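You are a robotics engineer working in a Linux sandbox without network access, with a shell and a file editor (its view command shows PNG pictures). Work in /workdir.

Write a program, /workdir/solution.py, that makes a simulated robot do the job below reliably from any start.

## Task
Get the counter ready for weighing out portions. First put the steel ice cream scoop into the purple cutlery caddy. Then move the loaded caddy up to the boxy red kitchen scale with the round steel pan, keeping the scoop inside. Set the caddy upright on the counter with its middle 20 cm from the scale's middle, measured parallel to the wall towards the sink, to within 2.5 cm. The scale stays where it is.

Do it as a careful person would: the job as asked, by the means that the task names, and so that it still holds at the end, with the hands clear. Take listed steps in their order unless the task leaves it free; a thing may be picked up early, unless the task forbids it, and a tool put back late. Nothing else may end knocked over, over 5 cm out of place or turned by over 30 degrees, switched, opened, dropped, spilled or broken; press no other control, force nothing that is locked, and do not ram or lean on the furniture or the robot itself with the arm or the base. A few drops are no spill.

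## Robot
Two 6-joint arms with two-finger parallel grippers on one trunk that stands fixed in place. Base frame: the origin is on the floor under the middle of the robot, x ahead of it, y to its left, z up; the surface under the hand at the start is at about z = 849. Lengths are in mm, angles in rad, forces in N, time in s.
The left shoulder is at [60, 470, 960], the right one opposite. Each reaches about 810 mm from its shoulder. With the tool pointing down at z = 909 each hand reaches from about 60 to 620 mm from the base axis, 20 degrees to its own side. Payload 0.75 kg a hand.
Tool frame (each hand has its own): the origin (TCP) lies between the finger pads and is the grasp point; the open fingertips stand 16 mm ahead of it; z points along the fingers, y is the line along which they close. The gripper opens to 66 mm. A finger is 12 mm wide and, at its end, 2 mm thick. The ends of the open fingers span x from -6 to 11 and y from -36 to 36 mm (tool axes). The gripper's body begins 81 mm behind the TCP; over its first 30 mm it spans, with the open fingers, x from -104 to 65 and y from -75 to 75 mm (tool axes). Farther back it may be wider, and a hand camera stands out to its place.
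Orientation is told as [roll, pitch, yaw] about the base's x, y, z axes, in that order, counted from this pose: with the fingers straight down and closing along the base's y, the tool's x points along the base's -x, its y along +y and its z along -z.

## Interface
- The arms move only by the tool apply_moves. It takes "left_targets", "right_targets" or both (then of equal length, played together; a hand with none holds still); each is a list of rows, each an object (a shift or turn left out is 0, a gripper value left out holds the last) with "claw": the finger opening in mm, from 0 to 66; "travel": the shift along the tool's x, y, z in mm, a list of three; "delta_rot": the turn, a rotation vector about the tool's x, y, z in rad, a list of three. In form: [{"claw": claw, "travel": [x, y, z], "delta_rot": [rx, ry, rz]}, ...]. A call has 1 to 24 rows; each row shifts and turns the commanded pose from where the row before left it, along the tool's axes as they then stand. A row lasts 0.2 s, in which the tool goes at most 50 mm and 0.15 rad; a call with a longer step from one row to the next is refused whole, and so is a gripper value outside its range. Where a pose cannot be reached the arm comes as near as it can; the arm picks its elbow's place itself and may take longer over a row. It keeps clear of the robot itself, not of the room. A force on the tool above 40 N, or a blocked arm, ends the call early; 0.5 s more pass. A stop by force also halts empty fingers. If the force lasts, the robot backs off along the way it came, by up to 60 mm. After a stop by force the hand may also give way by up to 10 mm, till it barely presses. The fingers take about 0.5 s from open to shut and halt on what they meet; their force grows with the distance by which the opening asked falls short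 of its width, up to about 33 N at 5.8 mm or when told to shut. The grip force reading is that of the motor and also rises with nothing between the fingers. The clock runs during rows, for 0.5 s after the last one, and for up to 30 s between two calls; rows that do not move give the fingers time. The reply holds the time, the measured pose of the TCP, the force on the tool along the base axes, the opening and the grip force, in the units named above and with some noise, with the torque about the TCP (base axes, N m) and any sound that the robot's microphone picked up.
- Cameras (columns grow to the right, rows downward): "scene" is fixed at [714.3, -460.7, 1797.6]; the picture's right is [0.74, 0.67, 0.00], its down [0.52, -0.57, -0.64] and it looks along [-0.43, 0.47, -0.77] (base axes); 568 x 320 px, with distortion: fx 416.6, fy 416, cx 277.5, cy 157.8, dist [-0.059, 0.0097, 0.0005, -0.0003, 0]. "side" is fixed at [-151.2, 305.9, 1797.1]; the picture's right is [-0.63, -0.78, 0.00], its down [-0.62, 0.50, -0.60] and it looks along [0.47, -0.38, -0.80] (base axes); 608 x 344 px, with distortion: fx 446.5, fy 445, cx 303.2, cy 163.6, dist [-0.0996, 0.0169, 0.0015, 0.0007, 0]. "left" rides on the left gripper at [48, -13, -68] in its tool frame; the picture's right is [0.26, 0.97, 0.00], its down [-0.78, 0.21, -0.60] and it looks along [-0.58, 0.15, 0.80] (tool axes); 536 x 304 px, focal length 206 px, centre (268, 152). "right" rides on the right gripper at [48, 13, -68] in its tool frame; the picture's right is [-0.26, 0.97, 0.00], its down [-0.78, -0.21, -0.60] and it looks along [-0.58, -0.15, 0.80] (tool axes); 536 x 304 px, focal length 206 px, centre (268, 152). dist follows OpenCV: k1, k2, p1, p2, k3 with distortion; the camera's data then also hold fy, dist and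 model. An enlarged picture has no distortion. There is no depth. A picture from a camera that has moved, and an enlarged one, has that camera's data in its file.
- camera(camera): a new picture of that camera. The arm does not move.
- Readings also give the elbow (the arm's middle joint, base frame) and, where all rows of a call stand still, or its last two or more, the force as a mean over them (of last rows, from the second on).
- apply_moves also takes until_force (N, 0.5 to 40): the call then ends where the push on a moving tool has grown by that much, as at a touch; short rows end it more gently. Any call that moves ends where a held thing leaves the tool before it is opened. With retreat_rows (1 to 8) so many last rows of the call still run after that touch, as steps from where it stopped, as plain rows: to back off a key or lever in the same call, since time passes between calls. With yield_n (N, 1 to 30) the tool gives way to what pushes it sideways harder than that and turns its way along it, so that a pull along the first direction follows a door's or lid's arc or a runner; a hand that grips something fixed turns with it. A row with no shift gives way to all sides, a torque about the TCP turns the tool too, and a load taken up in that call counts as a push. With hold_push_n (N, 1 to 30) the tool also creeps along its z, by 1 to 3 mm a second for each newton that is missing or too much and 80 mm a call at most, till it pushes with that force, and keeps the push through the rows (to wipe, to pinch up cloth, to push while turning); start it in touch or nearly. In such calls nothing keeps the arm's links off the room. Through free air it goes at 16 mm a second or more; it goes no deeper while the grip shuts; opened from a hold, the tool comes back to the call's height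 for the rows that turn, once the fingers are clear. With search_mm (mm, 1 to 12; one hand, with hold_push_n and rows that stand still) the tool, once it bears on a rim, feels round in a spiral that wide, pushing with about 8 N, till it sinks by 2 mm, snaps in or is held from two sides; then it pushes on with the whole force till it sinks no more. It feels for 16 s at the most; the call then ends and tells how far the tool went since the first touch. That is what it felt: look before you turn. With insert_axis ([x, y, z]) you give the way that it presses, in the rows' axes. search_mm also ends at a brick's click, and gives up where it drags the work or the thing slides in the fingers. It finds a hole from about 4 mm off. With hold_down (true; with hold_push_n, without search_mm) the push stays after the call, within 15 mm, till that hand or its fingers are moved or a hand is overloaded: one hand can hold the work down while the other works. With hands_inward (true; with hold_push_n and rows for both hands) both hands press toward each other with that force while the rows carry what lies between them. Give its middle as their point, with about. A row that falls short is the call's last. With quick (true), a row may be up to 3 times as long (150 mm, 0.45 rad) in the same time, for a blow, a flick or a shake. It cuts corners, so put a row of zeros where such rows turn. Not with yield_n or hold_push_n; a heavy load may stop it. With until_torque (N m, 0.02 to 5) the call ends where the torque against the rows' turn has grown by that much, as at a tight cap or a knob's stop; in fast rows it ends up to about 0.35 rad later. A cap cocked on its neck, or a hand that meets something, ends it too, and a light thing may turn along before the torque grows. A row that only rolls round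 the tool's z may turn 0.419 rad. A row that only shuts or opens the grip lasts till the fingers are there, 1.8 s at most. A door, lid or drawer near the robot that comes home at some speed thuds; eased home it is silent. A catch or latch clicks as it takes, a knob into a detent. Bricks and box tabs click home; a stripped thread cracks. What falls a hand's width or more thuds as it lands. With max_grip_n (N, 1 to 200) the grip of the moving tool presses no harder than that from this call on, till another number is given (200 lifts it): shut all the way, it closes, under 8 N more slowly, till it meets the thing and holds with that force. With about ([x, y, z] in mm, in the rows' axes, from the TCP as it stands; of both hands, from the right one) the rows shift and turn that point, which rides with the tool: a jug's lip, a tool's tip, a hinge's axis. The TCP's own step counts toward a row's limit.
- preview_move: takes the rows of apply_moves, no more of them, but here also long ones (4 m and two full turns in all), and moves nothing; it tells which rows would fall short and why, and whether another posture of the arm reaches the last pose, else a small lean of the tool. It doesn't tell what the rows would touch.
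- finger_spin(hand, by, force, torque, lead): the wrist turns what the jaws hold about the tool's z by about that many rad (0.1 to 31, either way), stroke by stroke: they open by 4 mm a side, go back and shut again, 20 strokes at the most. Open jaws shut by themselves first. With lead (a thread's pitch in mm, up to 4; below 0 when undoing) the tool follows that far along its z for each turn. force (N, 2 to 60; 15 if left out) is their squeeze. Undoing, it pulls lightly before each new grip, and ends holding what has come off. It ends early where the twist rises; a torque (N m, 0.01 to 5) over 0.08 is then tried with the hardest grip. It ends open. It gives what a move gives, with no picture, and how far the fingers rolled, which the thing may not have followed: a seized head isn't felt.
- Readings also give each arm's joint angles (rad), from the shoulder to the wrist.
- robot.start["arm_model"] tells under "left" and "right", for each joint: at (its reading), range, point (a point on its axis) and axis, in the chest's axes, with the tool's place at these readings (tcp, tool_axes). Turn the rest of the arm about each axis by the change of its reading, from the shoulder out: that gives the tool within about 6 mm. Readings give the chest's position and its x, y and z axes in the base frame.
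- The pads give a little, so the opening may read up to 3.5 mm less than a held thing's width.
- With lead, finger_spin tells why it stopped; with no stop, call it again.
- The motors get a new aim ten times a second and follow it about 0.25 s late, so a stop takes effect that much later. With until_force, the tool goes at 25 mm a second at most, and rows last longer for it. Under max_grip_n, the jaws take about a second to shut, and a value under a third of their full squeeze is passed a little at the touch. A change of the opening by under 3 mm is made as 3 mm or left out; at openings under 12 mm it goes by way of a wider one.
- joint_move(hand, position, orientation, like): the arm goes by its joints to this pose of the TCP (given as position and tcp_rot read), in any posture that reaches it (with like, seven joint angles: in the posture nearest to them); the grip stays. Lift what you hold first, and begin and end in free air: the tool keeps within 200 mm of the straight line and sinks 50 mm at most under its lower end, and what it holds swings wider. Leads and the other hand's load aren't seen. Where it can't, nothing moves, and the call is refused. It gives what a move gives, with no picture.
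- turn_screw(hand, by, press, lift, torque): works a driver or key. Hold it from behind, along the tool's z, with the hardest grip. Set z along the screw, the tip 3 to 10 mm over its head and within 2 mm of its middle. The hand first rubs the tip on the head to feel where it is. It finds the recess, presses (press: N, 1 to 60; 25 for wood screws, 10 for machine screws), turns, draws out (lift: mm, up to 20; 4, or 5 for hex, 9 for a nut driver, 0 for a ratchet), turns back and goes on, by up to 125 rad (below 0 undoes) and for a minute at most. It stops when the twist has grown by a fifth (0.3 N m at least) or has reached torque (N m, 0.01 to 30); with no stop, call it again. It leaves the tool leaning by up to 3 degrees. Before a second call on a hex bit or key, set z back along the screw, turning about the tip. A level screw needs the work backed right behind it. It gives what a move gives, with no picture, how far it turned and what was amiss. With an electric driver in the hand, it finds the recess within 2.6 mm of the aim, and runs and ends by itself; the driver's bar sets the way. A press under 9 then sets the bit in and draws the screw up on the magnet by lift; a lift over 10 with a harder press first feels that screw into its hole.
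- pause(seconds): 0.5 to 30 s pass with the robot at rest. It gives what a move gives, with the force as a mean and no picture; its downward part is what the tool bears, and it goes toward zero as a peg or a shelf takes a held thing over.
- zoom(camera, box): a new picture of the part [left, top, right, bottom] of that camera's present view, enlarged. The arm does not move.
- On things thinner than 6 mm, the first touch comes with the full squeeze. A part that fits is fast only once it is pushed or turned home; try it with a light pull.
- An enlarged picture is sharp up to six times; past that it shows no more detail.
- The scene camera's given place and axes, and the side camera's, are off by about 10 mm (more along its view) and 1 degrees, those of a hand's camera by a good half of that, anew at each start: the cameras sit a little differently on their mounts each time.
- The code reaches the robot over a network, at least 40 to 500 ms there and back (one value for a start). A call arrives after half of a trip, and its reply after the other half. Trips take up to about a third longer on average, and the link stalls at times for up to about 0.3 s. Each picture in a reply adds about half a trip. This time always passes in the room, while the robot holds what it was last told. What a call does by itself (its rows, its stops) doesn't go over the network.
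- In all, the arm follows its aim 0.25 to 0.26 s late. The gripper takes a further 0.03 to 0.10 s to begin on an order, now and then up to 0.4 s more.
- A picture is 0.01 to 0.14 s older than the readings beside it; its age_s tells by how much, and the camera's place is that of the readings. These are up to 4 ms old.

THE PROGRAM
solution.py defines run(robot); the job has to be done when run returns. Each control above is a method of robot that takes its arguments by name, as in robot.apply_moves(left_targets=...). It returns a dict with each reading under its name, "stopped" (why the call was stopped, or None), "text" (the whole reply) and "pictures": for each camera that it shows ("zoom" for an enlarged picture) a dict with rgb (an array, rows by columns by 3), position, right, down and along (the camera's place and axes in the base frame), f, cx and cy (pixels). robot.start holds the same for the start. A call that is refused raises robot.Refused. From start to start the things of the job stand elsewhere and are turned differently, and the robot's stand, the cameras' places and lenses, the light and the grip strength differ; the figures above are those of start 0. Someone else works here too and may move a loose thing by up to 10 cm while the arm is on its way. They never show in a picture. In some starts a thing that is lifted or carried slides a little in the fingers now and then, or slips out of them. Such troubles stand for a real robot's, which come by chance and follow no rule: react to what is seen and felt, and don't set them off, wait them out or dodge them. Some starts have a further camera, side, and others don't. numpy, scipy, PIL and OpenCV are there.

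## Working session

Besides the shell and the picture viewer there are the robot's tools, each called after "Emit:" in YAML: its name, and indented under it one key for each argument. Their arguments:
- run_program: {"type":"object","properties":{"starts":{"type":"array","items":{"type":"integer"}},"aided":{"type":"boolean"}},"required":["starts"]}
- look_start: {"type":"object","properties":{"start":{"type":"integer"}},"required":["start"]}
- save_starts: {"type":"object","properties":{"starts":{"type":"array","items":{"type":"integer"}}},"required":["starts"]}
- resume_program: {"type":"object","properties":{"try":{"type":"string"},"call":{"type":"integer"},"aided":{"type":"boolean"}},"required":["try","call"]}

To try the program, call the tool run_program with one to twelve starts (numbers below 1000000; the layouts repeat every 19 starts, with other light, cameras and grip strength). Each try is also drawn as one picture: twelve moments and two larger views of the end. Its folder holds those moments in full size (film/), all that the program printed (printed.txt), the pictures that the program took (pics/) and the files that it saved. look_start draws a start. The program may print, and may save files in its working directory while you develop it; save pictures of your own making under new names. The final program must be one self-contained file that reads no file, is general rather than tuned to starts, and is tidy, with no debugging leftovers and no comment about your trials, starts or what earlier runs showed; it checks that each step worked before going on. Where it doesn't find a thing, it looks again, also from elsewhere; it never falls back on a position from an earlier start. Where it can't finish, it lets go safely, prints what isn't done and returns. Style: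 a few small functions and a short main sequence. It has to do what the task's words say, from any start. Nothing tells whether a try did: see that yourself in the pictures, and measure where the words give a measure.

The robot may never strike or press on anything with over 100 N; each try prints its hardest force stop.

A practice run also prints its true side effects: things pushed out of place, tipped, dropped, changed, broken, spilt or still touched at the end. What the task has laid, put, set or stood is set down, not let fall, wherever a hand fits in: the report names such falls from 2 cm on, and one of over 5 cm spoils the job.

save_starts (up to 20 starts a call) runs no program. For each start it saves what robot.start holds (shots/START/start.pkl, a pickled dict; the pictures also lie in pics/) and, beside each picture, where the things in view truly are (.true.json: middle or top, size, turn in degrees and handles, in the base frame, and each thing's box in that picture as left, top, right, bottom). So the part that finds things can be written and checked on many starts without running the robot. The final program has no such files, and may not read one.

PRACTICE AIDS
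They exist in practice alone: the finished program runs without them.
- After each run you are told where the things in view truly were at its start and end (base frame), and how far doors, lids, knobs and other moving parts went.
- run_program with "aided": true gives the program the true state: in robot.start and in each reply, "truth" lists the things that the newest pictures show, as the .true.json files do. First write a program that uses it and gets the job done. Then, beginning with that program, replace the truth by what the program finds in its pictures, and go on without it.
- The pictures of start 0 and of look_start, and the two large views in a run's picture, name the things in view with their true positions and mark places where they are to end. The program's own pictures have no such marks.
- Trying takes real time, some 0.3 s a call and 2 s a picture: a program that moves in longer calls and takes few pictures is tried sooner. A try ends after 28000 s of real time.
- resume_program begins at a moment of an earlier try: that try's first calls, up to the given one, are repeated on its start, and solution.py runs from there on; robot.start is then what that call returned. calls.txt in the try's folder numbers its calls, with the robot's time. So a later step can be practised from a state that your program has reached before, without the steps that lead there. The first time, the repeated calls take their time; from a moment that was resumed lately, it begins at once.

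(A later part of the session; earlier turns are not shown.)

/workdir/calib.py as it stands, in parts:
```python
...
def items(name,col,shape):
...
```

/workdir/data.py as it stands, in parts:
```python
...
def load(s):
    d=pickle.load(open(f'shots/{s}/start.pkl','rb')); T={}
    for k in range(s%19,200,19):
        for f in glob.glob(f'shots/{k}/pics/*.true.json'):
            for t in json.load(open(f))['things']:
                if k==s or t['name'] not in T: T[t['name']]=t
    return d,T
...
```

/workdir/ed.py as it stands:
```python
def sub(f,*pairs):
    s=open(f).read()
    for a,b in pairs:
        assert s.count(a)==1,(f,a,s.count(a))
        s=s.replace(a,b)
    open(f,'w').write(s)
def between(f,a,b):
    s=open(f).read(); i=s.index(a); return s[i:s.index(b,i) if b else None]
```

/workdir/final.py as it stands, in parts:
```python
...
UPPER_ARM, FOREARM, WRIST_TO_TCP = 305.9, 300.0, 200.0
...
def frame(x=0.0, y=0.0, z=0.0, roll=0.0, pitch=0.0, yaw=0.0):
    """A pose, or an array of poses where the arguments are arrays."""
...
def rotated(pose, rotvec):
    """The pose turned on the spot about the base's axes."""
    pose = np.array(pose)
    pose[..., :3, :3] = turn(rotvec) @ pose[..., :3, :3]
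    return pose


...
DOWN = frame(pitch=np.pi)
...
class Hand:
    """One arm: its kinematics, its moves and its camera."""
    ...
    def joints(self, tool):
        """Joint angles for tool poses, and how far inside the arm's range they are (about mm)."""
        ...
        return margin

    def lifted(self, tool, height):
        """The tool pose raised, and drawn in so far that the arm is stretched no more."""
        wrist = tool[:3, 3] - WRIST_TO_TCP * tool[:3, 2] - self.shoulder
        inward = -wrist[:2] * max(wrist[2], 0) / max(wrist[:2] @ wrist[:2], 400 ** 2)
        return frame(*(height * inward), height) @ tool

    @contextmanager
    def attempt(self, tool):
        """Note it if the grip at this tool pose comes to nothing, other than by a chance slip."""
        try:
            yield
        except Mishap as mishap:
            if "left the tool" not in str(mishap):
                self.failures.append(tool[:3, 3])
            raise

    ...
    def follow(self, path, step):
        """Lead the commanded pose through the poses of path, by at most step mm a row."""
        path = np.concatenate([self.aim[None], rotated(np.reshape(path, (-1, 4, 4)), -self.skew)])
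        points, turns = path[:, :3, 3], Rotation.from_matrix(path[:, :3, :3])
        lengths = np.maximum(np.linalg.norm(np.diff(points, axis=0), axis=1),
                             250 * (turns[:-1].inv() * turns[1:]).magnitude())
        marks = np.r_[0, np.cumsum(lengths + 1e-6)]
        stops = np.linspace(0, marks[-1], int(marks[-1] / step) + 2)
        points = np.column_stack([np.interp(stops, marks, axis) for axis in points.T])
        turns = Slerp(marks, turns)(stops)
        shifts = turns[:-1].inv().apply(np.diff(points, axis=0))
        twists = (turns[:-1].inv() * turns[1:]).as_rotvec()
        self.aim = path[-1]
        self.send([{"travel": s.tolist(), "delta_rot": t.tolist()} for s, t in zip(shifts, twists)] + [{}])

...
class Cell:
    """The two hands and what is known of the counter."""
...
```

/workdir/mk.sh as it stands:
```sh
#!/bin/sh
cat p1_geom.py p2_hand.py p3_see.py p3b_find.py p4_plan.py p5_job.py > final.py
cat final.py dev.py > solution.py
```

Emit:
run_program:
  starts: [212,213,214,215,216,217,218,307,308,310,312,313]

```text
start 212: the program ran to its end; ended at 184 s after 127 calls; force stops 0; side effects: none; picture: runs/032_start212/film.png
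truly, at the start (base frame, mm): ice cream scoop middle [307.0, 122.0, 862.0], turned 117.0 degrees; purple cutlery caddy middle [556.0, -76.0, 915.0], turned 0.0 degrees; scale pan middle [517.0, -414.0, 1047.0], slid to -0.0 (shut -2.0, open 16.0)
truly, at the end (base frame, mm): ice cream scoop middle [517.0, -195.0, 927.0], turned -37.0 degrees; purple cutlery caddy middle [516.0, -210.0, 915.0], turned -20.0 degrees; tiled counter top [540.0, -600.0, 850.0], turned 0.0 degrees; scale pan middle [517.0, -414.0, 1047.0], slid to -0.0 (shut -2.0, open 16.0); drainer cover middle [539.0, 478.0, 1071.0], turned to -0.0 degrees (shut 0.0, open 112.0); blue dish cloth middle [589.0, 468.0, 1112.0], its own corners [[459.0, 328.0, 1038.0], [745.0, 328.0, 1127.0], [745.0, 605.0, 1125.0], [460.0, 604.0, 1042.0]], 86% lying open; dial scale middle [517.0, -418.0, 934.0], turned 0.0 degrees
truly, parts that move: scale pan slides from -2 (shut) to 16 (open) mm: -0 at the start, -0 to -0 on the way, -0 at the end; drainer cover turns from 0 (shut) to 112 (open) degrees: -0 at the start, -0 to -0 on the way, -0 at the end; scale needle turns from 0 (shut) to 350 (open) degrees: 0 at the start, 0 to 0 on the way, 0 at the end
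Done: the scoop is in the caddy, and the caddy stands by the scale.

start 213: the program ran to its end; ended at 286 s after 184 calls; force stops 0; side effects: none; picture: runs/032_start213/film.png
truly, at the start (base frame, mm): ice cream scoop middle [619.0, 123.0, 862.0], turned 145.0 degrees; purple cutlery caddy middle [598.0, -142.0, 915.0], turned 0.0 degrees; drainer cover middle [639.0, 478.0, 1071.0], turned to -0.0 degrees (shut 0.0, open 112.0); scale pan middle [542.0, -442.0, 1047.0], slid to -0.0 (shut -2.0, open 16.0); blue dish cloth middle [689.0, 468.0, 1112.0], its own corners [[559.0, 328.0, 1038.0], [845.0, 328.0, 1127.0], [845.0, 605.0, 1125.0], [560.0, 604.0, 1042.0]], 86% lying open; dial scale middle [542.0, -446.0, 934.0], turned 0.0 degrees
truly, at the end (base frame, mm): ice cream scoop middle [549.0, -237.0, 926.0], turned -66.0 degrees; purple cutlery caddy middle [544.0, -243.0, 915.0], turned -44.0 degrees; tiled counter top [640.0, -600.0, 850.0], turned 0.0 degrees; scale pan middle [542.0, -442.0, 1047.0], slid to -0.0 (shut -2.0, open 16.0); dial scale middle [542.0, -446.0, 934.0], turned 0.0 degrees; scale needle middle [542.0, -527.0, 950.0], turned to 0.0 degrees (shut 0.0, open 350.0); drainer cover middle [639.0, 478.0, 1071.0], turned to -0.0 degrees (shut 0.0, open 112.0)
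truly, parts that move: drainer cover turns from 0 (shut) to 112 (open) degrees: -0 at the start, -0 to -0 on the way, -0 at the end; scale pan slides from -2 (shut) to 16 (open) mm: -0 at the start, -0 to -0 on the way, -0 at the end; scale needle turns from 0 (shut) to 350 (open) degrees: 0 at the start, 0 to 0 on the way, 0 at the end
Trying again: the fingers didn't close on the scoop's handle
Done: the scoop is in the caddy, and the caddy stands by the scale.

start 214: the program ran to its end; ended at 221 s after 158 calls; force stops 0; side effects: none; picture: runs/032_start214/film.png
truly, at the start (base frame, mm): ice cream scoop middle [481.0, 103.0, 862.0], turned 134.0 degrees; purple cutlery caddy middle [533.0, -169.0, 915.0], turned 0.0 degrees; tiled counter top [640.0, -550.0, 850.0], turned 0.0 degrees; drainer cover middle [639.0, 528.0, 1071.0], turned to -0.0 degrees (shut 0.0, open 112.0); scale pan middle [645.0, -337.0, 1047.0], slid to -0.0 (shut -2.0, open 16.0); blue dish cloth middle [689.0, 518.0, 1112.0], its own corners [[559.0, 378.0, 1038.0], [845.0, 378.0, 1127.0], [845.0, 655.0, 1125.0], [560.0, 654.0, 1042.0]], 86% lying open; dial scale middle [645.0, -341.0, 934.0], turned 0.0 degrees
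truly, at the end (base frame, mm): ice cream scoop middle [646.0, -120.0, 927.0], turned -36.0 degrees; purple cutlery caddy middle [643.0, -135.0, 915.0], turned -21.0 degrees; tiled counter top [640.0, -550.0, 850.0], turned 0.0 degrees; scale pan middle [645.0, -337.0, 1047.0], slid to -0.0 (shut -2.0, open 16.0); drainer cover middle [639.0, 528.0, 1071.0], turned to -0.0 degrees (shut 0.0, open 112.0)
truly, parts that move: drainer cover turns from 0 (shut) to 112 (open) degrees: -0 at the start, -0 to -0 on the way, -0 at the end; scale pan slides from -2 (shut) to 16 (open) mm: -0 at the start, -0 to -0 on the way, -0 at the end; scale needle turns from 0 (shut) to 350 (open) degrees: 0 at the start, 0 to 0 on the way, 0 at the end
Done: the scoop is in the caddy, and the caddy stands by the scale.

start 215: the program ran to its end; ended at 241 s after 176 calls; force stops 0; side effects: none; picture: runs/032_start215/film.png
truly, at the start (base frame, mm): ice cream scoop middle [413.0, 169.0, 862.0], turned 83.0 degrees; purple cutlery caddy middle [552.0, 62.0, 915.0], turned 0.0 degrees; tiled counter top [590.0, -550.0, 850.0], turned 0.0 degrees; scale pan middle [471.0, -333.0, 1047.0], slid to -0.0 (shut -2.0, open 16.0); dial scale middle [471.0, -337.0, 934.0], turned 0.0 degrees
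truly, at the end (base frame, mm): ice cream scoop middle [473.0, -146.0, 926.0], turned 146.0 degrees; purple cutlery caddy middle [475.0, -131.0, 915.0], turned -18.0 degrees; tiled counter top [590.0, -550.0, 850.0], turned 0.0 degrees; scale pan middle [471.0, -333.0, 1047.0], slid to -0.0 (shut -2.0, open 16.0); dial scale middle [471.0, -337.0, 934.0], turned 0.0 degrees; drainer cover middle [589.0, 528.0, 1071.0], turned to -0.0 degrees (shut 0.0, open 112.0); blue dish cloth middle [639.0, 518.0, 1112.0], its own corners [[509.0, 378.0, 1038.0], [795.0, 378.0, 1127.0], [795.0, 655.0, 1125.0], [510.0, 654.0, 1042.0]], 86% lying open
truly, parts that move: scale pan slides from -2 (shut) to 16 (open) mm: -0 at the start, -0 to -0 on the way, -0 at the end; drainer cover turns from 0 (shut) to 112 (open) degrees: -0 at the start, -0 to -0 on the way, -0 at the end; scale needle turns from 0 (shut) to 350 (open) degrees: 0 at the start, 0 to 0 on the way, 0 at the end
Done: the scoop is in the caddy, and the caddy stands by the scale.

start 216: the program ran to its end; ended at 374 s after 235 calls; force stops 0; side effects: none; picture: runs/032_start216/film.png
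truly, at the start (base frame, mm): ice cream scoop middle [481.0, 211.0, 862.0], turned 112.0 degrees; purple cutlery caddy middle [428.0, -43.0, 915.0], turned 0.0 degrees; scale pan middle [621.0, -339.0, 1047.0], slid to -0.0 (shut -2.0, open 16.0)
truly, at the end (base frame, mm): ice cream scoop middle [618.0, -126.0, 924.0], turned -47.0 degrees; purple cutlery caddy middle [617.0, -129.0, 915.0], turned -19.0 degrees; tiled counter top [590.0, -550.0, 850.0], turned 0.0 degrees; drainer cover middle [589.0, 528.0, 1071.0], turned to -0.0 degrees (shut 0.0, open 112.0); scale pan middle [621.0, -339.0, 1047.0], slid to -0.0 (shut -2.0, open 16.0); blue dish cloth middle [639.0, 518.0, 1112.0], its own corners [[509.0, 378.0, 1038.0], [795.0, 378.0, 1127.0], [795.0, 655.0, 1125.0], [510.0, 654.0, 1042.0]], 86% lying open
truly, parts that move: scale pan slides from -2 (shut) to 16 (open) mm: -0 at the start, -0 to -0 on the way, -0 at the end; drainer cover turns from 0 (shut) to 112 (open) degrees: -0 at the start, -0 to -0 on the way, -0 at the end
Trying again: the scoop no longer lies where it was seen
Trying again: stopped in row 6 (left hand): the held thing left the tool; the commanded pose is now the measured one
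Trying again: the right arm fell short of its goal
Trying again: the right arm fell short of its goal
Trying again: the right arm fell short of its goal
Trying again: the right arm fell short of its goal
Trying again: the right arm fell short of its goal
Trying again: the right arm fell short of its goal
Trying again: the right arm fell short of its goal
Trying again: the right arm fell short of its goal
Trying again: the right arm fell short of its goal
Trying again: the right arm fell short of its goal
Trying again: the right arm fell short of its goal
Done: the scoop is in the caddy, and the caddy stands by the scale.

start 217: the program ran to its end; ended at 292 s after 177 calls; force stops 0; side effects: none; picture: runs/032_start217/film.png
truly, at the start (base frame, mm): ice cream scoop middle [575.0, 197.0, 862.0], turned -117.0 degrees; purple cutlery caddy middle [551.0, -187.0, 915.0], turned 0.0 degrees; drainer cover middle [639.0, 528.0, 1071.0], turned to -0.0 degrees (shut 0.0, open 112.0); blue dish cloth middle [689.0, 518.0, 1112.0], its own corners [[559.0, 378.0, 1038.0], [845.0, 378.0, 1127.0], [845.0, 655.0, 1125.0], [560.0, 654.0, 1042.0]], 86% lying open; scale pan middle [572.0, -486.0, 1047.0], slid to -0.0 (shut -2.0, open 16.0)
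truly, at the end (base frame, mm): ice cream scoop middle [570.0, -279.0, 926.0], turned -18.0 degrees; purple cutlery caddy middle [571.0, -289.0, 915.0], turned 2.0 degrees; scale pan middle [572.0, -486.0, 1047.0], slid to -0.0 (shut -2.0, open 16.0); dial scale middle [572.0, -490.0, 934.0], turned 0.0 degrees; drainer cover middle [639.0, 528.0, 1071.0], turned to -0.0 degrees (shut 0.0, open 112.0)
truly, parts that move: drainer cover turns from 0 (shut) to 112 (open) degrees: -0 at the start, -0 to -0 on the way, -0 at the end; scale pan slides from -2 (shut) to 16 (open) mm: -0 at the start, -0 to -0 on the way, -0 at the end
Trying again: stopped in row 17 (left hand): the held thing left the tool; the commanded pose is now the measured one
Done: the scoop is in the caddy, and the caddy stands by the scale.

start 218: the program ran to its end; ended at 221 s after 144 calls; force stops 0; side effects: none; picture: runs/032_start218/film.png
truly, at the start (base frame, mm): ice cream scoop middle [399.0, 144.0, 862.0], turned -11.0 degrees; purple cutlery caddy middle [309.0, -53.0, 915.0], turned 0.0 degrees; drainer cover middle [539.0, 528.0, 1071.0], turned to -0.0 degrees (shut 0.0, open 112.0); blue dish cloth middle [589.0, 518.0, 1112.0], its own corners [[459.0, 378.0, 1038.0], [745.0, 378.0, 1127.0], [745.0, 655.0, 1125.0], [460.0, 654.0, 1042.0]], 86% lying open; scale pan middle [491.0, -520.0, 1047.0], slid to -0.0 (shut -2.0, open 16.0); covered dish drainer middle [638.0, 528.0, 990.0], turned 0.0 degrees
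truly, at the end (base frame, mm): ice cream scoop middle [493.0, -315.0, 924.0], turned -156.0 degrees; purple cutlery caddy middle [492.0, -322.0, 915.0], turned 1.0 degrees; scale pan middle [491.0, -520.0, 1047.0], slid to -0.0 (shut -2.0, open 16.0); drainer cover middle [539.0, 528.0, 1071.0], turned to -0.0 degrees (shut 0.0, open 112.0); blue dish cloth middle [589.0, 518.0, 1112.0], its own corners [[459.0, 378.0, 1038.0], [745.0, 378.0, 1127.0], [745.0, 655.0, 1125.0], [460.0, 654.0, 1042.0]], 86% lying open; dial scale middle [491.0, -524.0, 934.0], turned 0.0 degrees
truly, parts that move: drainer cover turns from 0 (shut) to 112 (open) degrees: -0 at the start, -0 to -0 on the way, -0 at the end; scale pan slides from -2 (shut) to 16 (open) mm: -0 at the start, -0 to -0 on the way, -0 at the end
Done: the scoop is in the caddy, and the caddy stands by the scale.

start 307: the program ran to its end; ended at 199 s after 132 calls; force stops 0; side effects: none; picture: runs/032_start307/film.png
truly, at the start (base frame, mm): ice cream scoop middle [307.0, 122.0, 862.0], turned 117.0 degrees; purple cutlery caddy middle [556.0, -76.0, 915.0], turned 0.0 degrees; drainer cover middle [539.0, 478.0, 1071.0], turned to -0.0 degrees (shut 0.0, open 112.0); blue dish cloth middle [589.0, 468.0, 1112.0], its own corners [[459.0, 328.0, 1038.0], [745.0, 328.0, 1127.0], [745.0, 605.0, 1125.0], [460.0, 604.0, 1042.0]], 86% lying open; scale pan middle [517.0, -414.0, 1047.0], slid to -0.0 (shut -2.0, open 16.0); dial scale middle [517.0, -418.0, 934.0], turned 0.0 degrees; covered dish drainer middle [638.0, 478.0, 990.0], turned 0.0 degrees
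truly, at the end (base frame, mm): ice cream scoop middle [522.0, -219.0, 924.0], turned -19.0 degrees; purple cutlery caddy middle [524.0, -217.0, 915.0], turned -45.0 degrees; tiled counter top [540.0, -600.0, 850.0], turned 0.0 degrees; scale pan middle [517.0, -414.0, 1047.0], slid to -0.0 (shut -2.0, open 16.0); drainer cover middle [539.0, 478.0, 1071.0], turned to -0.0 degrees (shut 0.0, open 112.0); blue dish cloth middle [589.0, 468.0, 1112.0], its own corners [[459.0, 328.0, 1038.0], [745.0, 328.0, 1127.0], [745.0, 605.0, 1125.0], [460.0, 604.0, 1042.0]], 86% lying open; dial scale middle [517.0, -418.0, 934.0], turned 0.0 degrees
truly, parts that move: drainer cover turns from 0 (shut) to 112 (open) degrees: -0 at the start, -0 to -0 on the way, -0 at the end; scale pan slides from -2 (shut) to 16 (open) mm: -0 at the start, -0 to -0 on the way, -0 at the end; scale needle turns from 0 (shut) to 350 (open) degrees: 0 at the start, 0 to 0 on the way, 0 at the end
Done: the scoop is in the caddy, and the caddy stands by the scale.

start 308: the program ran to its end; ended at 298 s after 207 calls; force stops 0; side effects: none; picture: runs/032_start308/film.png
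truly, at the start (base frame, mm): ice cream scoop middle [619.0, 123.0, 862.0], turned 145.0 degrees; purple cutlery caddy middle [598.0, -142.0, 915.0], turned 0.0 degrees; drainer cover middle [639.0, 478.0, 1071.0], turned to -0.0 degrees (shut 0.0, open 112.0); scale pan middle [542.0, -442.0, 1047.0], slid to -0.0 (shut -2.0, open 16.0); blue dish cloth middle [689.0, 468.0, 1112.0], its own corners [[559.0, 328.0, 1038.0], [845.0, 328.0, 1127.0], [845.0, 605.0, 1125.0], [560.0, 604.0, 1042.0]], 86% lying open; dial scale middle [542.0, -446.0, 934.0], turned 0.0 degrees
truly, at the end (base frame, mm): ice cream scoop middle [545.0, -231.0, 926.0], turned -19.0 degrees; purple cutlery caddy middle [546.0, -240.0, 915.0], turned 2.0 degrees; tiled counter top [640.0, -600.0, 850.0], turned 0.0 degrees; scale pan middle [542.0, -442.0, 1047.0], slid to -0.0 (shut -2.0, open 16.0); dial scale middle [542.0, -446.0, 934.0], turned 0.0 degrees; drainer cover middle [639.0, 478.0, 1071.0], turned to -0.0 degrees (shut 0.0, open 112.0)
truly, parts that move: drainer cover turns from 0 (shut) to 112 (open) degrees: -0 at the start, -0 to -0 on the way, -0 at the end; scale pan slides from -2 (shut) to 16 (open) mm: -0 at the start, -0 to -0 on the way, -0 at the end
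Trying again: the scoop no longer lies where it was seen
Trying again: stopped in row 6 (right hand): the held thing left the tool; the commanded pose is now the measured one
Done: the scoop is in the caddy, and the caddy stands by the scale.

start 310: the program ran to its end; ended at 310 s after 209 calls; force stops 0; side effects: none; picture: runs/032_start310/film.png
truly, at the start (base frame, mm): ice cream scoop middle [413.0, 169.0, 862.0], turned 83.0 degrees; purple cutlery caddy middle [552.0, 62.0, 915.0], turned 0.0 degrees; scale pan middle [471.0, -333.0, 1047.0], slid to -0.0 (shut -2.0, open 16.0); dial scale middle [471.0, -337.0, 934.0], turned 0.0 degrees
truly, at the end (base frame, mm): ice cream scoop middle [473.0, -136.0, 924.0], turned 8.0 degrees; purple cutlery caddy middle [474.0, -134.0, 915.0], turned -21.0 degrees; tiled counter top [590.0, -550.0, 850.0], turned 0.0 degrees; scale pan middle [471.0, -333.0, 1047.0], slid to -0.0 (shut -2.0, open 16.0); dial scale middle [471.0, -337.0, 934.0], turned 0.0 degrees; drainer cover middle [589.0, 528.0, 1071.0], turned to -0.0 degrees (shut 0.0, open 112.0); blue dish cloth middle [639.0, 518.0, 1112.0], its own corners [[509.0, 378.0, 1038.0], [795.0, 378.0, 1127.0], [795.0, 655.0, 1125.0], [510.0, 654.0, 1042.0]], 86% lying open
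truly, parts that move: scale pan slides from -2 (shut) to 16 (open) mm: -0 at the start, -0 to -0 on the way, -0 at the end; drainer cover turns from 0 (shut) to 112 (open) degrees: -0 at the start, -0 to -0 on the way, -0 at the end; scale needle turns from 0 (shut) to 350 (open) degrees: 0 at the start, 0 to 0 on the way, 0 at the end
Trying again: the scoop no longer lies where it was seen
Done: the scoop is in the caddy, and the caddy stands by the scale.

start 312: the program ran to its end; ended at 245 s after 151 calls; force stops 0; side effects: none; picture: runs/032_start312/film.png
truly, at the start (base frame, mm): ice cream scoop middle [575.0, 197.0, 862.0], turned -117.0 degrees; purple cutlery caddy middle [551.0, -187.0, 915.0], turned 0.0 degrees; drainer cover middle [639.0, 528.0, 1071.0], turned to -0.0 degrees (shut 0.0, open 112.0); blue dish cloth middle [689.0, 518.0, 1112.0], its own corners [[559.0, 378.0, 1038.0], [845.0, 378.0, 1127.0], [845.0, 655.0, 1125.0], [560.0, 654.0, 1042.0]], 86% lying open; scale pan middle [572.0, -486.0, 1047.0], slid to -0.0 (shut -2.0, open 16.0)
truly, at the end (base frame, mm): ice cream scoop middle [569.0, -275.0, 926.0], turned -18.0 degrees; purple cutlery caddy middle [570.0, -285.0, 915.0], turned 2.0 degrees; scale pan middle [572.0, -486.0, 1047.0], slid to -0.0 (shut -2.0, open 16.0); dial scale middle [572.0, -490.0, 934.0], turned 0.0 degrees; drainer cover middle [639.0, 528.0, 1071.0], turned to -0.0 degrees (shut 0.0, open 112.0)
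truly, parts that move: drainer cover turns from 0 (shut) to 112 (open) degrees: -0 at the start, -0 to -0 on the way, -0 at the end; scale pan slides from -2 (shut) to 16 (open) mm: -0 at the start, -0 to -0 on the way, -0 at the end
Done: the scoop is in the caddy, and the caddy stands by the scale.

start 313: the program ran to its end; ended at 299 s after 184 calls; force stops 0; side effects: none; picture: runs/032_start313/film.png
truly, at the start (base frame, mm): ice cream scoop middle [399.0, 144.0, 862.0], turned -11.0 degrees; purple cutlery caddy middle [309.0, -53.0, 915.0], turned 0.0 degrees; drainer cover middle [539.0, 528.0, 1071.0], turned to -0.0 degrees (shut 0.0, open 112.0); blue dish cloth middle [589.0, 518.0, 1112.0], its own corners [[459.0, 378.0, 1038.0], [745.0, 378.0, 1127.0], [745.0, 655.0, 1125.0], [460.0, 654.0, 1042.0]], 86% lying open; scale pan middle [491.0, -520.0, 1047.0], slid to -0.0 (shut -2.0, open 16.0); covered dish drainer middle [638.0, 528.0, 990.0], turned 0.0 degrees
truly, at the end (base frame, mm): ice cream scoop middle [496.0, -315.0, 923.0], turned -152.0 degrees; purple cutlery caddy middle [496.0, -319.0, 915.0], turned 1.0 degrees; scale pan middle [491.0, -520.0, 1047.0], slid to -0.0 (shut -2.0, open 16.0); drainer cover middle [539.0, 528.0, 1071.0], turned to -0.0 degrees (shut 0.0, open 112.0); blue dish cloth middle [589.0, 518.0, 1112.0], its own corners [[459.0, 378.0, 1038.0], [745.0, 378.0, 1127.0], [745.0, 655.0, 1125.0], [460.0, 654.0, 1042.0]], 86% lying open; dial scale middle [491.0, -524.0, 934.0], turned 0.0 degrees
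truly, parts that move: drainer cover turns from 0 (shut) to 112 (open) degrees: -0 at the start, -0 to -0 on the way, -0 at the end; scale pan slides from -2 (shut) to 16 (open) mm: -0 at the start, -0 to -0 on the way, -0 at the end
Trying again: the scoop no longer lies where it was seen
Done: the scoop is in the caddy, and the caddy stands by the scale.
```

```bash
cd /workdir && cmp final.py solution.py && echo same; cp final.py old/final_c.py; python3 - <<'E'
import numpy as np
R={212:((516,-210),(517,-414),(517,-195,927)),213:((544,-243),(542,-442),(549,-237,926)),214:((643,-135),(645,-337),(646,-120,927)),215:((475,-131),(471,-333),(473,-146,926)),216:((617,-129),(621,-339),(618,-126,924)),217:((571,-289),(572,-486),(570,-279,926)),218:((492,-322),(491,-520),(493,-315,924)),307:((524,-217),(517,-414),(522,-219,924)),308:((546,-240),(542,-442),(545,-231,926)),310:((474,-134),(471,-333),(473,-136,924)),312:((570,-285),(572,-486),(569,-275,926)),313:((496,-319),(491,-520),(496,-315,923))}
for s,(c,p,k) in R.items(): print(s,'caddy off goal %.1f mm'%np.hypot(c[0]-p[0],c[1]-p[1]-200),' scoop off caddy middle %.0f mm, z %d'%(np.hypot(k[0]-c[0],k[1]-c[1]),k[2]))
E
tail -62 runs/032_start216/calls.txt | awk '{printf "%s:%s:%s ",$1,$2,substr($4,1,3)}'
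```

```text
same
212 caddy off goal 4.1 mm  scoop off caddy middle 15 mm, z 927
213 caddy off goal 2.2 mm  scoop off caddy middle 8 mm, z 926
214 caddy off goal 2.8 mm  scoop off caddy middle 15 mm, z 927
215 caddy off goal 4.5 mm  scoop off caddy middle 15 mm, z 926
216 caddy off goal 10.8 mm  scoop off caddy middle 3 mm, z 924
217 caddy off goal 3.2 mm  scoop off caddy middle 10 mm, z 926
218 caddy off goal 2.2 mm  scoop off caddy middle 7 mm, z 924
307 caddy off goal 7.6 mm  scoop off caddy middle 3 mm, z 924
308 caddy off goal 4.5 mm  scoop off caddy middle 9 mm, z 926
310 caddy off goal 3.2 mm  scoop off caddy middle 2 mm, z 924
312 caddy off goal 2.2 mm  scoop off caddy middle 10 mm, z 926
313 caddy off goal 5.1 mm  scoop off caddy middle 4 mm, z 923
174:291.4:app 175:292.7:app 176:294.0:app 177:295.0:app 178:296.5:app 179:297.6:app 180:298.6:app 181:300.1:app 182:301.6:app 183:303.1:app 184:304.6:app 185:306.0:app 186:307.1:app 187:309.0:app 188:310.8:app 189:312.3:app 190:313.7:app 191:315.0:app 192:316.5:app 193:318.1:app 194:319.1:app 195:320.1:joi 196:321.3:app 197:322.9:app 198:324.0:app 199:324.9:joi 200:326.1:app 201:327.7:app 202:328.6:joi 203:330.1:app 204:331.1:joi 205:332.3:app 206:333.4:joi 207:334.6:app 208:335.7:joi 209:336.9:app 210:338.5:app 211:339.5:joi 212:340.7:app 213:341.8:joi 214:343.0:app 215:344.1:joi 216:345.3:app 217:346.9:app 218:347.8:joi 219:349.1:app 220:350.2:joi 221:351.5:app 222:352.5:joi 223:357.6:app 224:357.7:cam 225:359.1:joi 226:361.2:app 227:361.3:cam 228:362.5:joi 229:365.2:app 230:365.3:cam 231:366.6:joi 232:369.1:app 233:369.3:cam 234:370.6:joi 235:373.7:app 
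```

View /workdir/runs/032_start216/film.png

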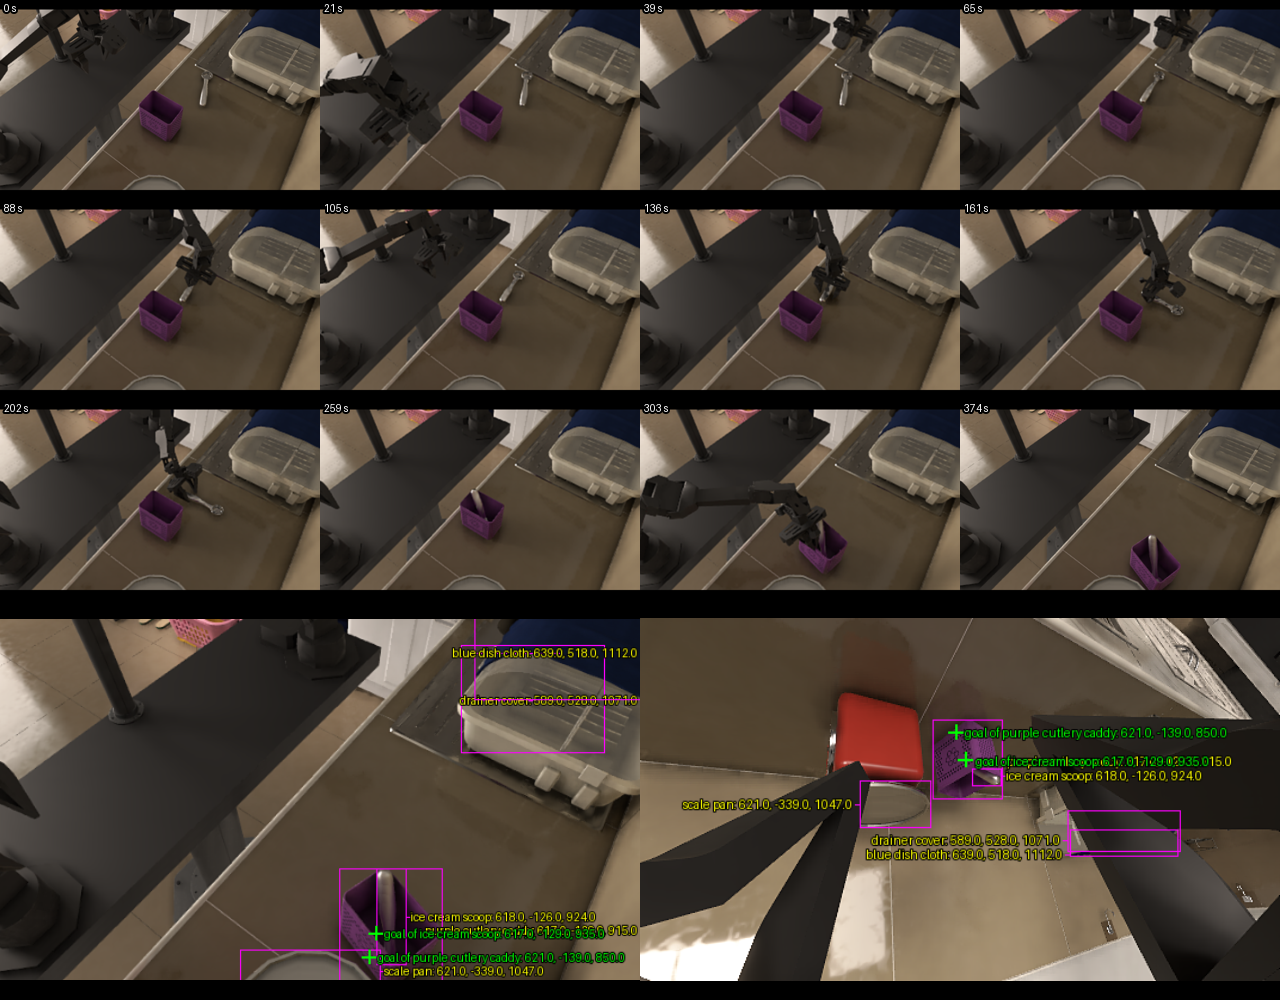

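```bash
cd /workdir && python3 - <<'E'
import pickle,numpy as np
from final import *
s=pickle.load(open('shots/0/start.pkl','rb')); m=s['arm_model']['right']; print(m['at'],m['range'])
class R: start=s
h=Hand(R,'right'); P=frame(505.6,-152.3,1082.1,0.119,-0.304,1.306)@DOWN
print('204 span',np.linalg.norm(P[:3,3]-200*P[:3,2]-h.shoulder),h.joints(P),h.shoulder)
E
cat > solution.py <<'E'
import sys; sys.path.insert(0,'/workdir')
def run(robot):
    for l in robot.start['text'].split('\n'):
        if l.startswith('right'): print(l)
E
```

```text
[0.0014, -0.33615, 0.0, 1.58424, -0.00209, 1.90084, 0.00192] [[-3.05433, 3.05433], [-1.81514, 1.22173], [0.0, 0.0], [0.03491, 3.10669], [-3.05433, 3.05433], [-1.8326, 2.19911], [-3.05433, 3.05433]]
204 span 605.7703930115701 (array([ 0.51089875,  1.01005975,  1.0514299 ,  0.32252475,  1.94242022,
       -0.67300347]), np.float64(-3.8703930115701723)) [  59.8 -469.9  960. ]
```

Emit:
resume_program:
  try: "032_start216"
  call: 207

```text
start 216: the program ran to its end; ended at 335 s after 0 calls; force stops 0; side effects: none; picture: runs/033_start216/film.png
truly, at the start (base frame, mm): ice cream scoop middle [481.0, 211.0, 862.0], turned 112.0 degrees; purple cutlery caddy middle [428.0, -43.0, 915.0], turned 0.0 degrees; scale pan middle [621.0, -339.0, 1047.0], slid to -0.0 (shut -2.0, open 16.0)
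truly, at the end (base frame, mm): ice cream scoop middle [618.0, -126.0, 924.0], turned -47.0 degrees; purple cutlery caddy middle [617.0, -129.0, 915.0], turned -19.0 degrees; scale pan middle [621.0, -339.0, 1047.0], slid to -0.0 (shut -2.0, open 16.0); dial scale middle [621.0, -343.0, 934.0], turned 0.0 degrees; drainer cover middle [589.0, 528.0, 1071.0], turned to -0.0 degrees (shut 0.0, open 112.0); blue dish cloth middle [639.0, 518.0, 1112.0], its own corners [[509.0, 378.0, 1038.0], [795.0, 378.0, 1127.0], [795.0, 655.0, 1125.0], [510.0, 654.0, 1042.0]], 86% lying open
truly, parts that move: scale pan slides from -2 (shut) to 16 (open) mm: -0 at the start, -0 to -0 on the way, -0 at the end; drainer cover turns from 0 (shut) to 112 (open) degrees: -0 at the start, -0 to -0 on the way, -0 at the end
right_position: [539.7, -198.4, 1073.1]
right_tcp_rot: [0.047, 0.449, 2.515]
right_contact_force: [0.5, -0.1, 1.3]
right_moment: [-0.01, 0.34, -0.05]
right_width: 66.1
right_finger_force: 0.1
right_joint angles: [0.672, 0.852, 0.0, 0.232, -0.478, 1.937, -2.035]
right_elbow: [267.9, -305.0, 1112.9]
right hand out of reach, approached as far as the arm can: row 1 (row 1: the arm is stretched; short by 5.0 mm and 0.052 rad)
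right joints allow a turn about the tool's z of: [5.061, -1.047]
```

```bash
cd /workdir && cp final.py solution.py && cmp final.py solution.py && echo restored
```

```text
restored
```

```bash
cd /workdir && python3 - <<'E'
from ed import sub
sub('p2_hand.py',
('''    @contextmanager
    def attempt''','''    def within_reach(self, tools):
        """The tool poses, drawn in on the level where they would stretch the arm straight."""
        x, y, z = (tools[:, :3, 3] - WRIST_TO_TCP * tools[:, :3, 2] - self.shoulder).T
        farthest = np.sqrt(np.maximum((UPPER_ARM + FOREARM - 3) ** 2 - z * z, 0))
        inward = np.minimum(farthest / np.hypot(x, y) - 1, 0)
        return frame(inward * x, inward * y) @ tools

    @contextmanager
    def attempt'''),
("        path = np.concatenate([self.aim[None], rotated(np.reshape(path, (-1, 4, 4)), -self.skew)])\n",
 "        path = np.concatenate([self.aim[None], self.within_reach(rotated(np.reshape(path, (-1, 4, 4)), -self.skew))])\n"))
E
./mk.sh; awk 'length>120' final.py; cat >> solution.py <<'E'

_init=Cell.__init__
def _preset(c,rb):
    _init(c,rb); c.edge=310.0; c.filled=True
    c.places=dict(caddy=np.array([617.,-129,-0.33]),scale=np.array([621.,-339,0]),cloth=np.array([639.,518,0]))
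Cell.__init__=_preset
E
```

```text
(no output)
```

Emit:
resume_program:
  try: "032_start216"
  call: 207

```text
start 216: the program ran to its end; ended at 368 s after 25 calls; force stops 0; side effects: none; picture: runs/034_start216/film.png
truly, at the start (base frame, mm): ice cream scoop middle [481.0, 211.0, 862.0], turned 112.0 degrees; purple cutlery caddy middle [428.0, -43.0, 915.0], turned 0.0 degrees; scale pan middle [621.0, -339.0, 1047.0], slid to -0.0 (shut -2.0, open 16.0)
truly, at the end (base frame, mm): ice cream scoop middle [618.0, -126.0, 924.0], turned -47.0 degrees; purple cutlery caddy middle [617.0, -129.0, 915.0], turned -19.0 degrees; tiled counter top [590.0, -550.0, 850.0], turned 0.0 degrees; drainer cover middle [589.0, 528.0, 1071.0], turned to -0.0 degrees (shut 0.0, open 112.0); scale pan middle [621.0, -339.0, 1047.0], slid to -0.0 (shut -2.0, open 16.0); blue dish cloth middle [639.0, 518.0, 1112.0], its own corners [[509.0, 378.0, 1038.0], [795.0, 378.0, 1127.0], [795.0, 655.0, 1125.0], [510.0, 654.0, 1042.0]], 86% lying open
truly, parts that move: scale pan slides from -2 (shut) to 16 (open) mm: -0 at the start, -0 to -0 on the way, -0 at the end; drainer cover turns from 0 (shut) to 112 (open) degrees: -0 at the start, -0 to -0 on the way, -0 at the end
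```

```bash
cd /workdir && cp final.py solution.py && cut -c1-150 runs/034_start216/log.txt; tail -22 runs/034_start216/calls.txt | awk '{printf "%s:%s:%s ",$1,$2,substr($4,1,3)}'
```

```text
5 look caddy right caddy ([606,-129,-19],'sh0.98 c7')
5 look caddy right caddy ([606,-129,-19],'sh0.98 c6')
5 look caddy right handle 0.55 [560,-80,990]
8 scoop_is_in_caddy right caddy ([613,-136,-19],'sh0.97 c7')
8 scoop_is_in_caddy right handle 0.51 [566,-88,990]
8 in caddy True [-60,31,990] 
11 way_to_goal right pair [3,-7] c19 
20 way_to_goal right pair [3,-7] c22 
22 PRINT Done: the scoop is in the caddy,and the caddy stands by the scale.
211:336.4:joi 212:337.8:app 213:338.7:joi 214:344.0:app 215:344.1:cam 216:345.6:joi 217:348.2:app 218:348.4:cam 219:349.6:joi 220:352.3:app 221:352.5:cam 222:353.8:joi 223:355.6:app 224:355.8:cam 225:357.0:joi 226:359.8:app 227:360.0:cam 228:361.3:joi 229:363.7:app 230:363.9:cam 231:365.2:joi 232:367.5:app 
```

```bash
cd /workdir && cmp final.py solution.py && grep -c within_reach solution.py && grep -cE "pickle|truth|_preset" solution.py
```

```text
2
0
```

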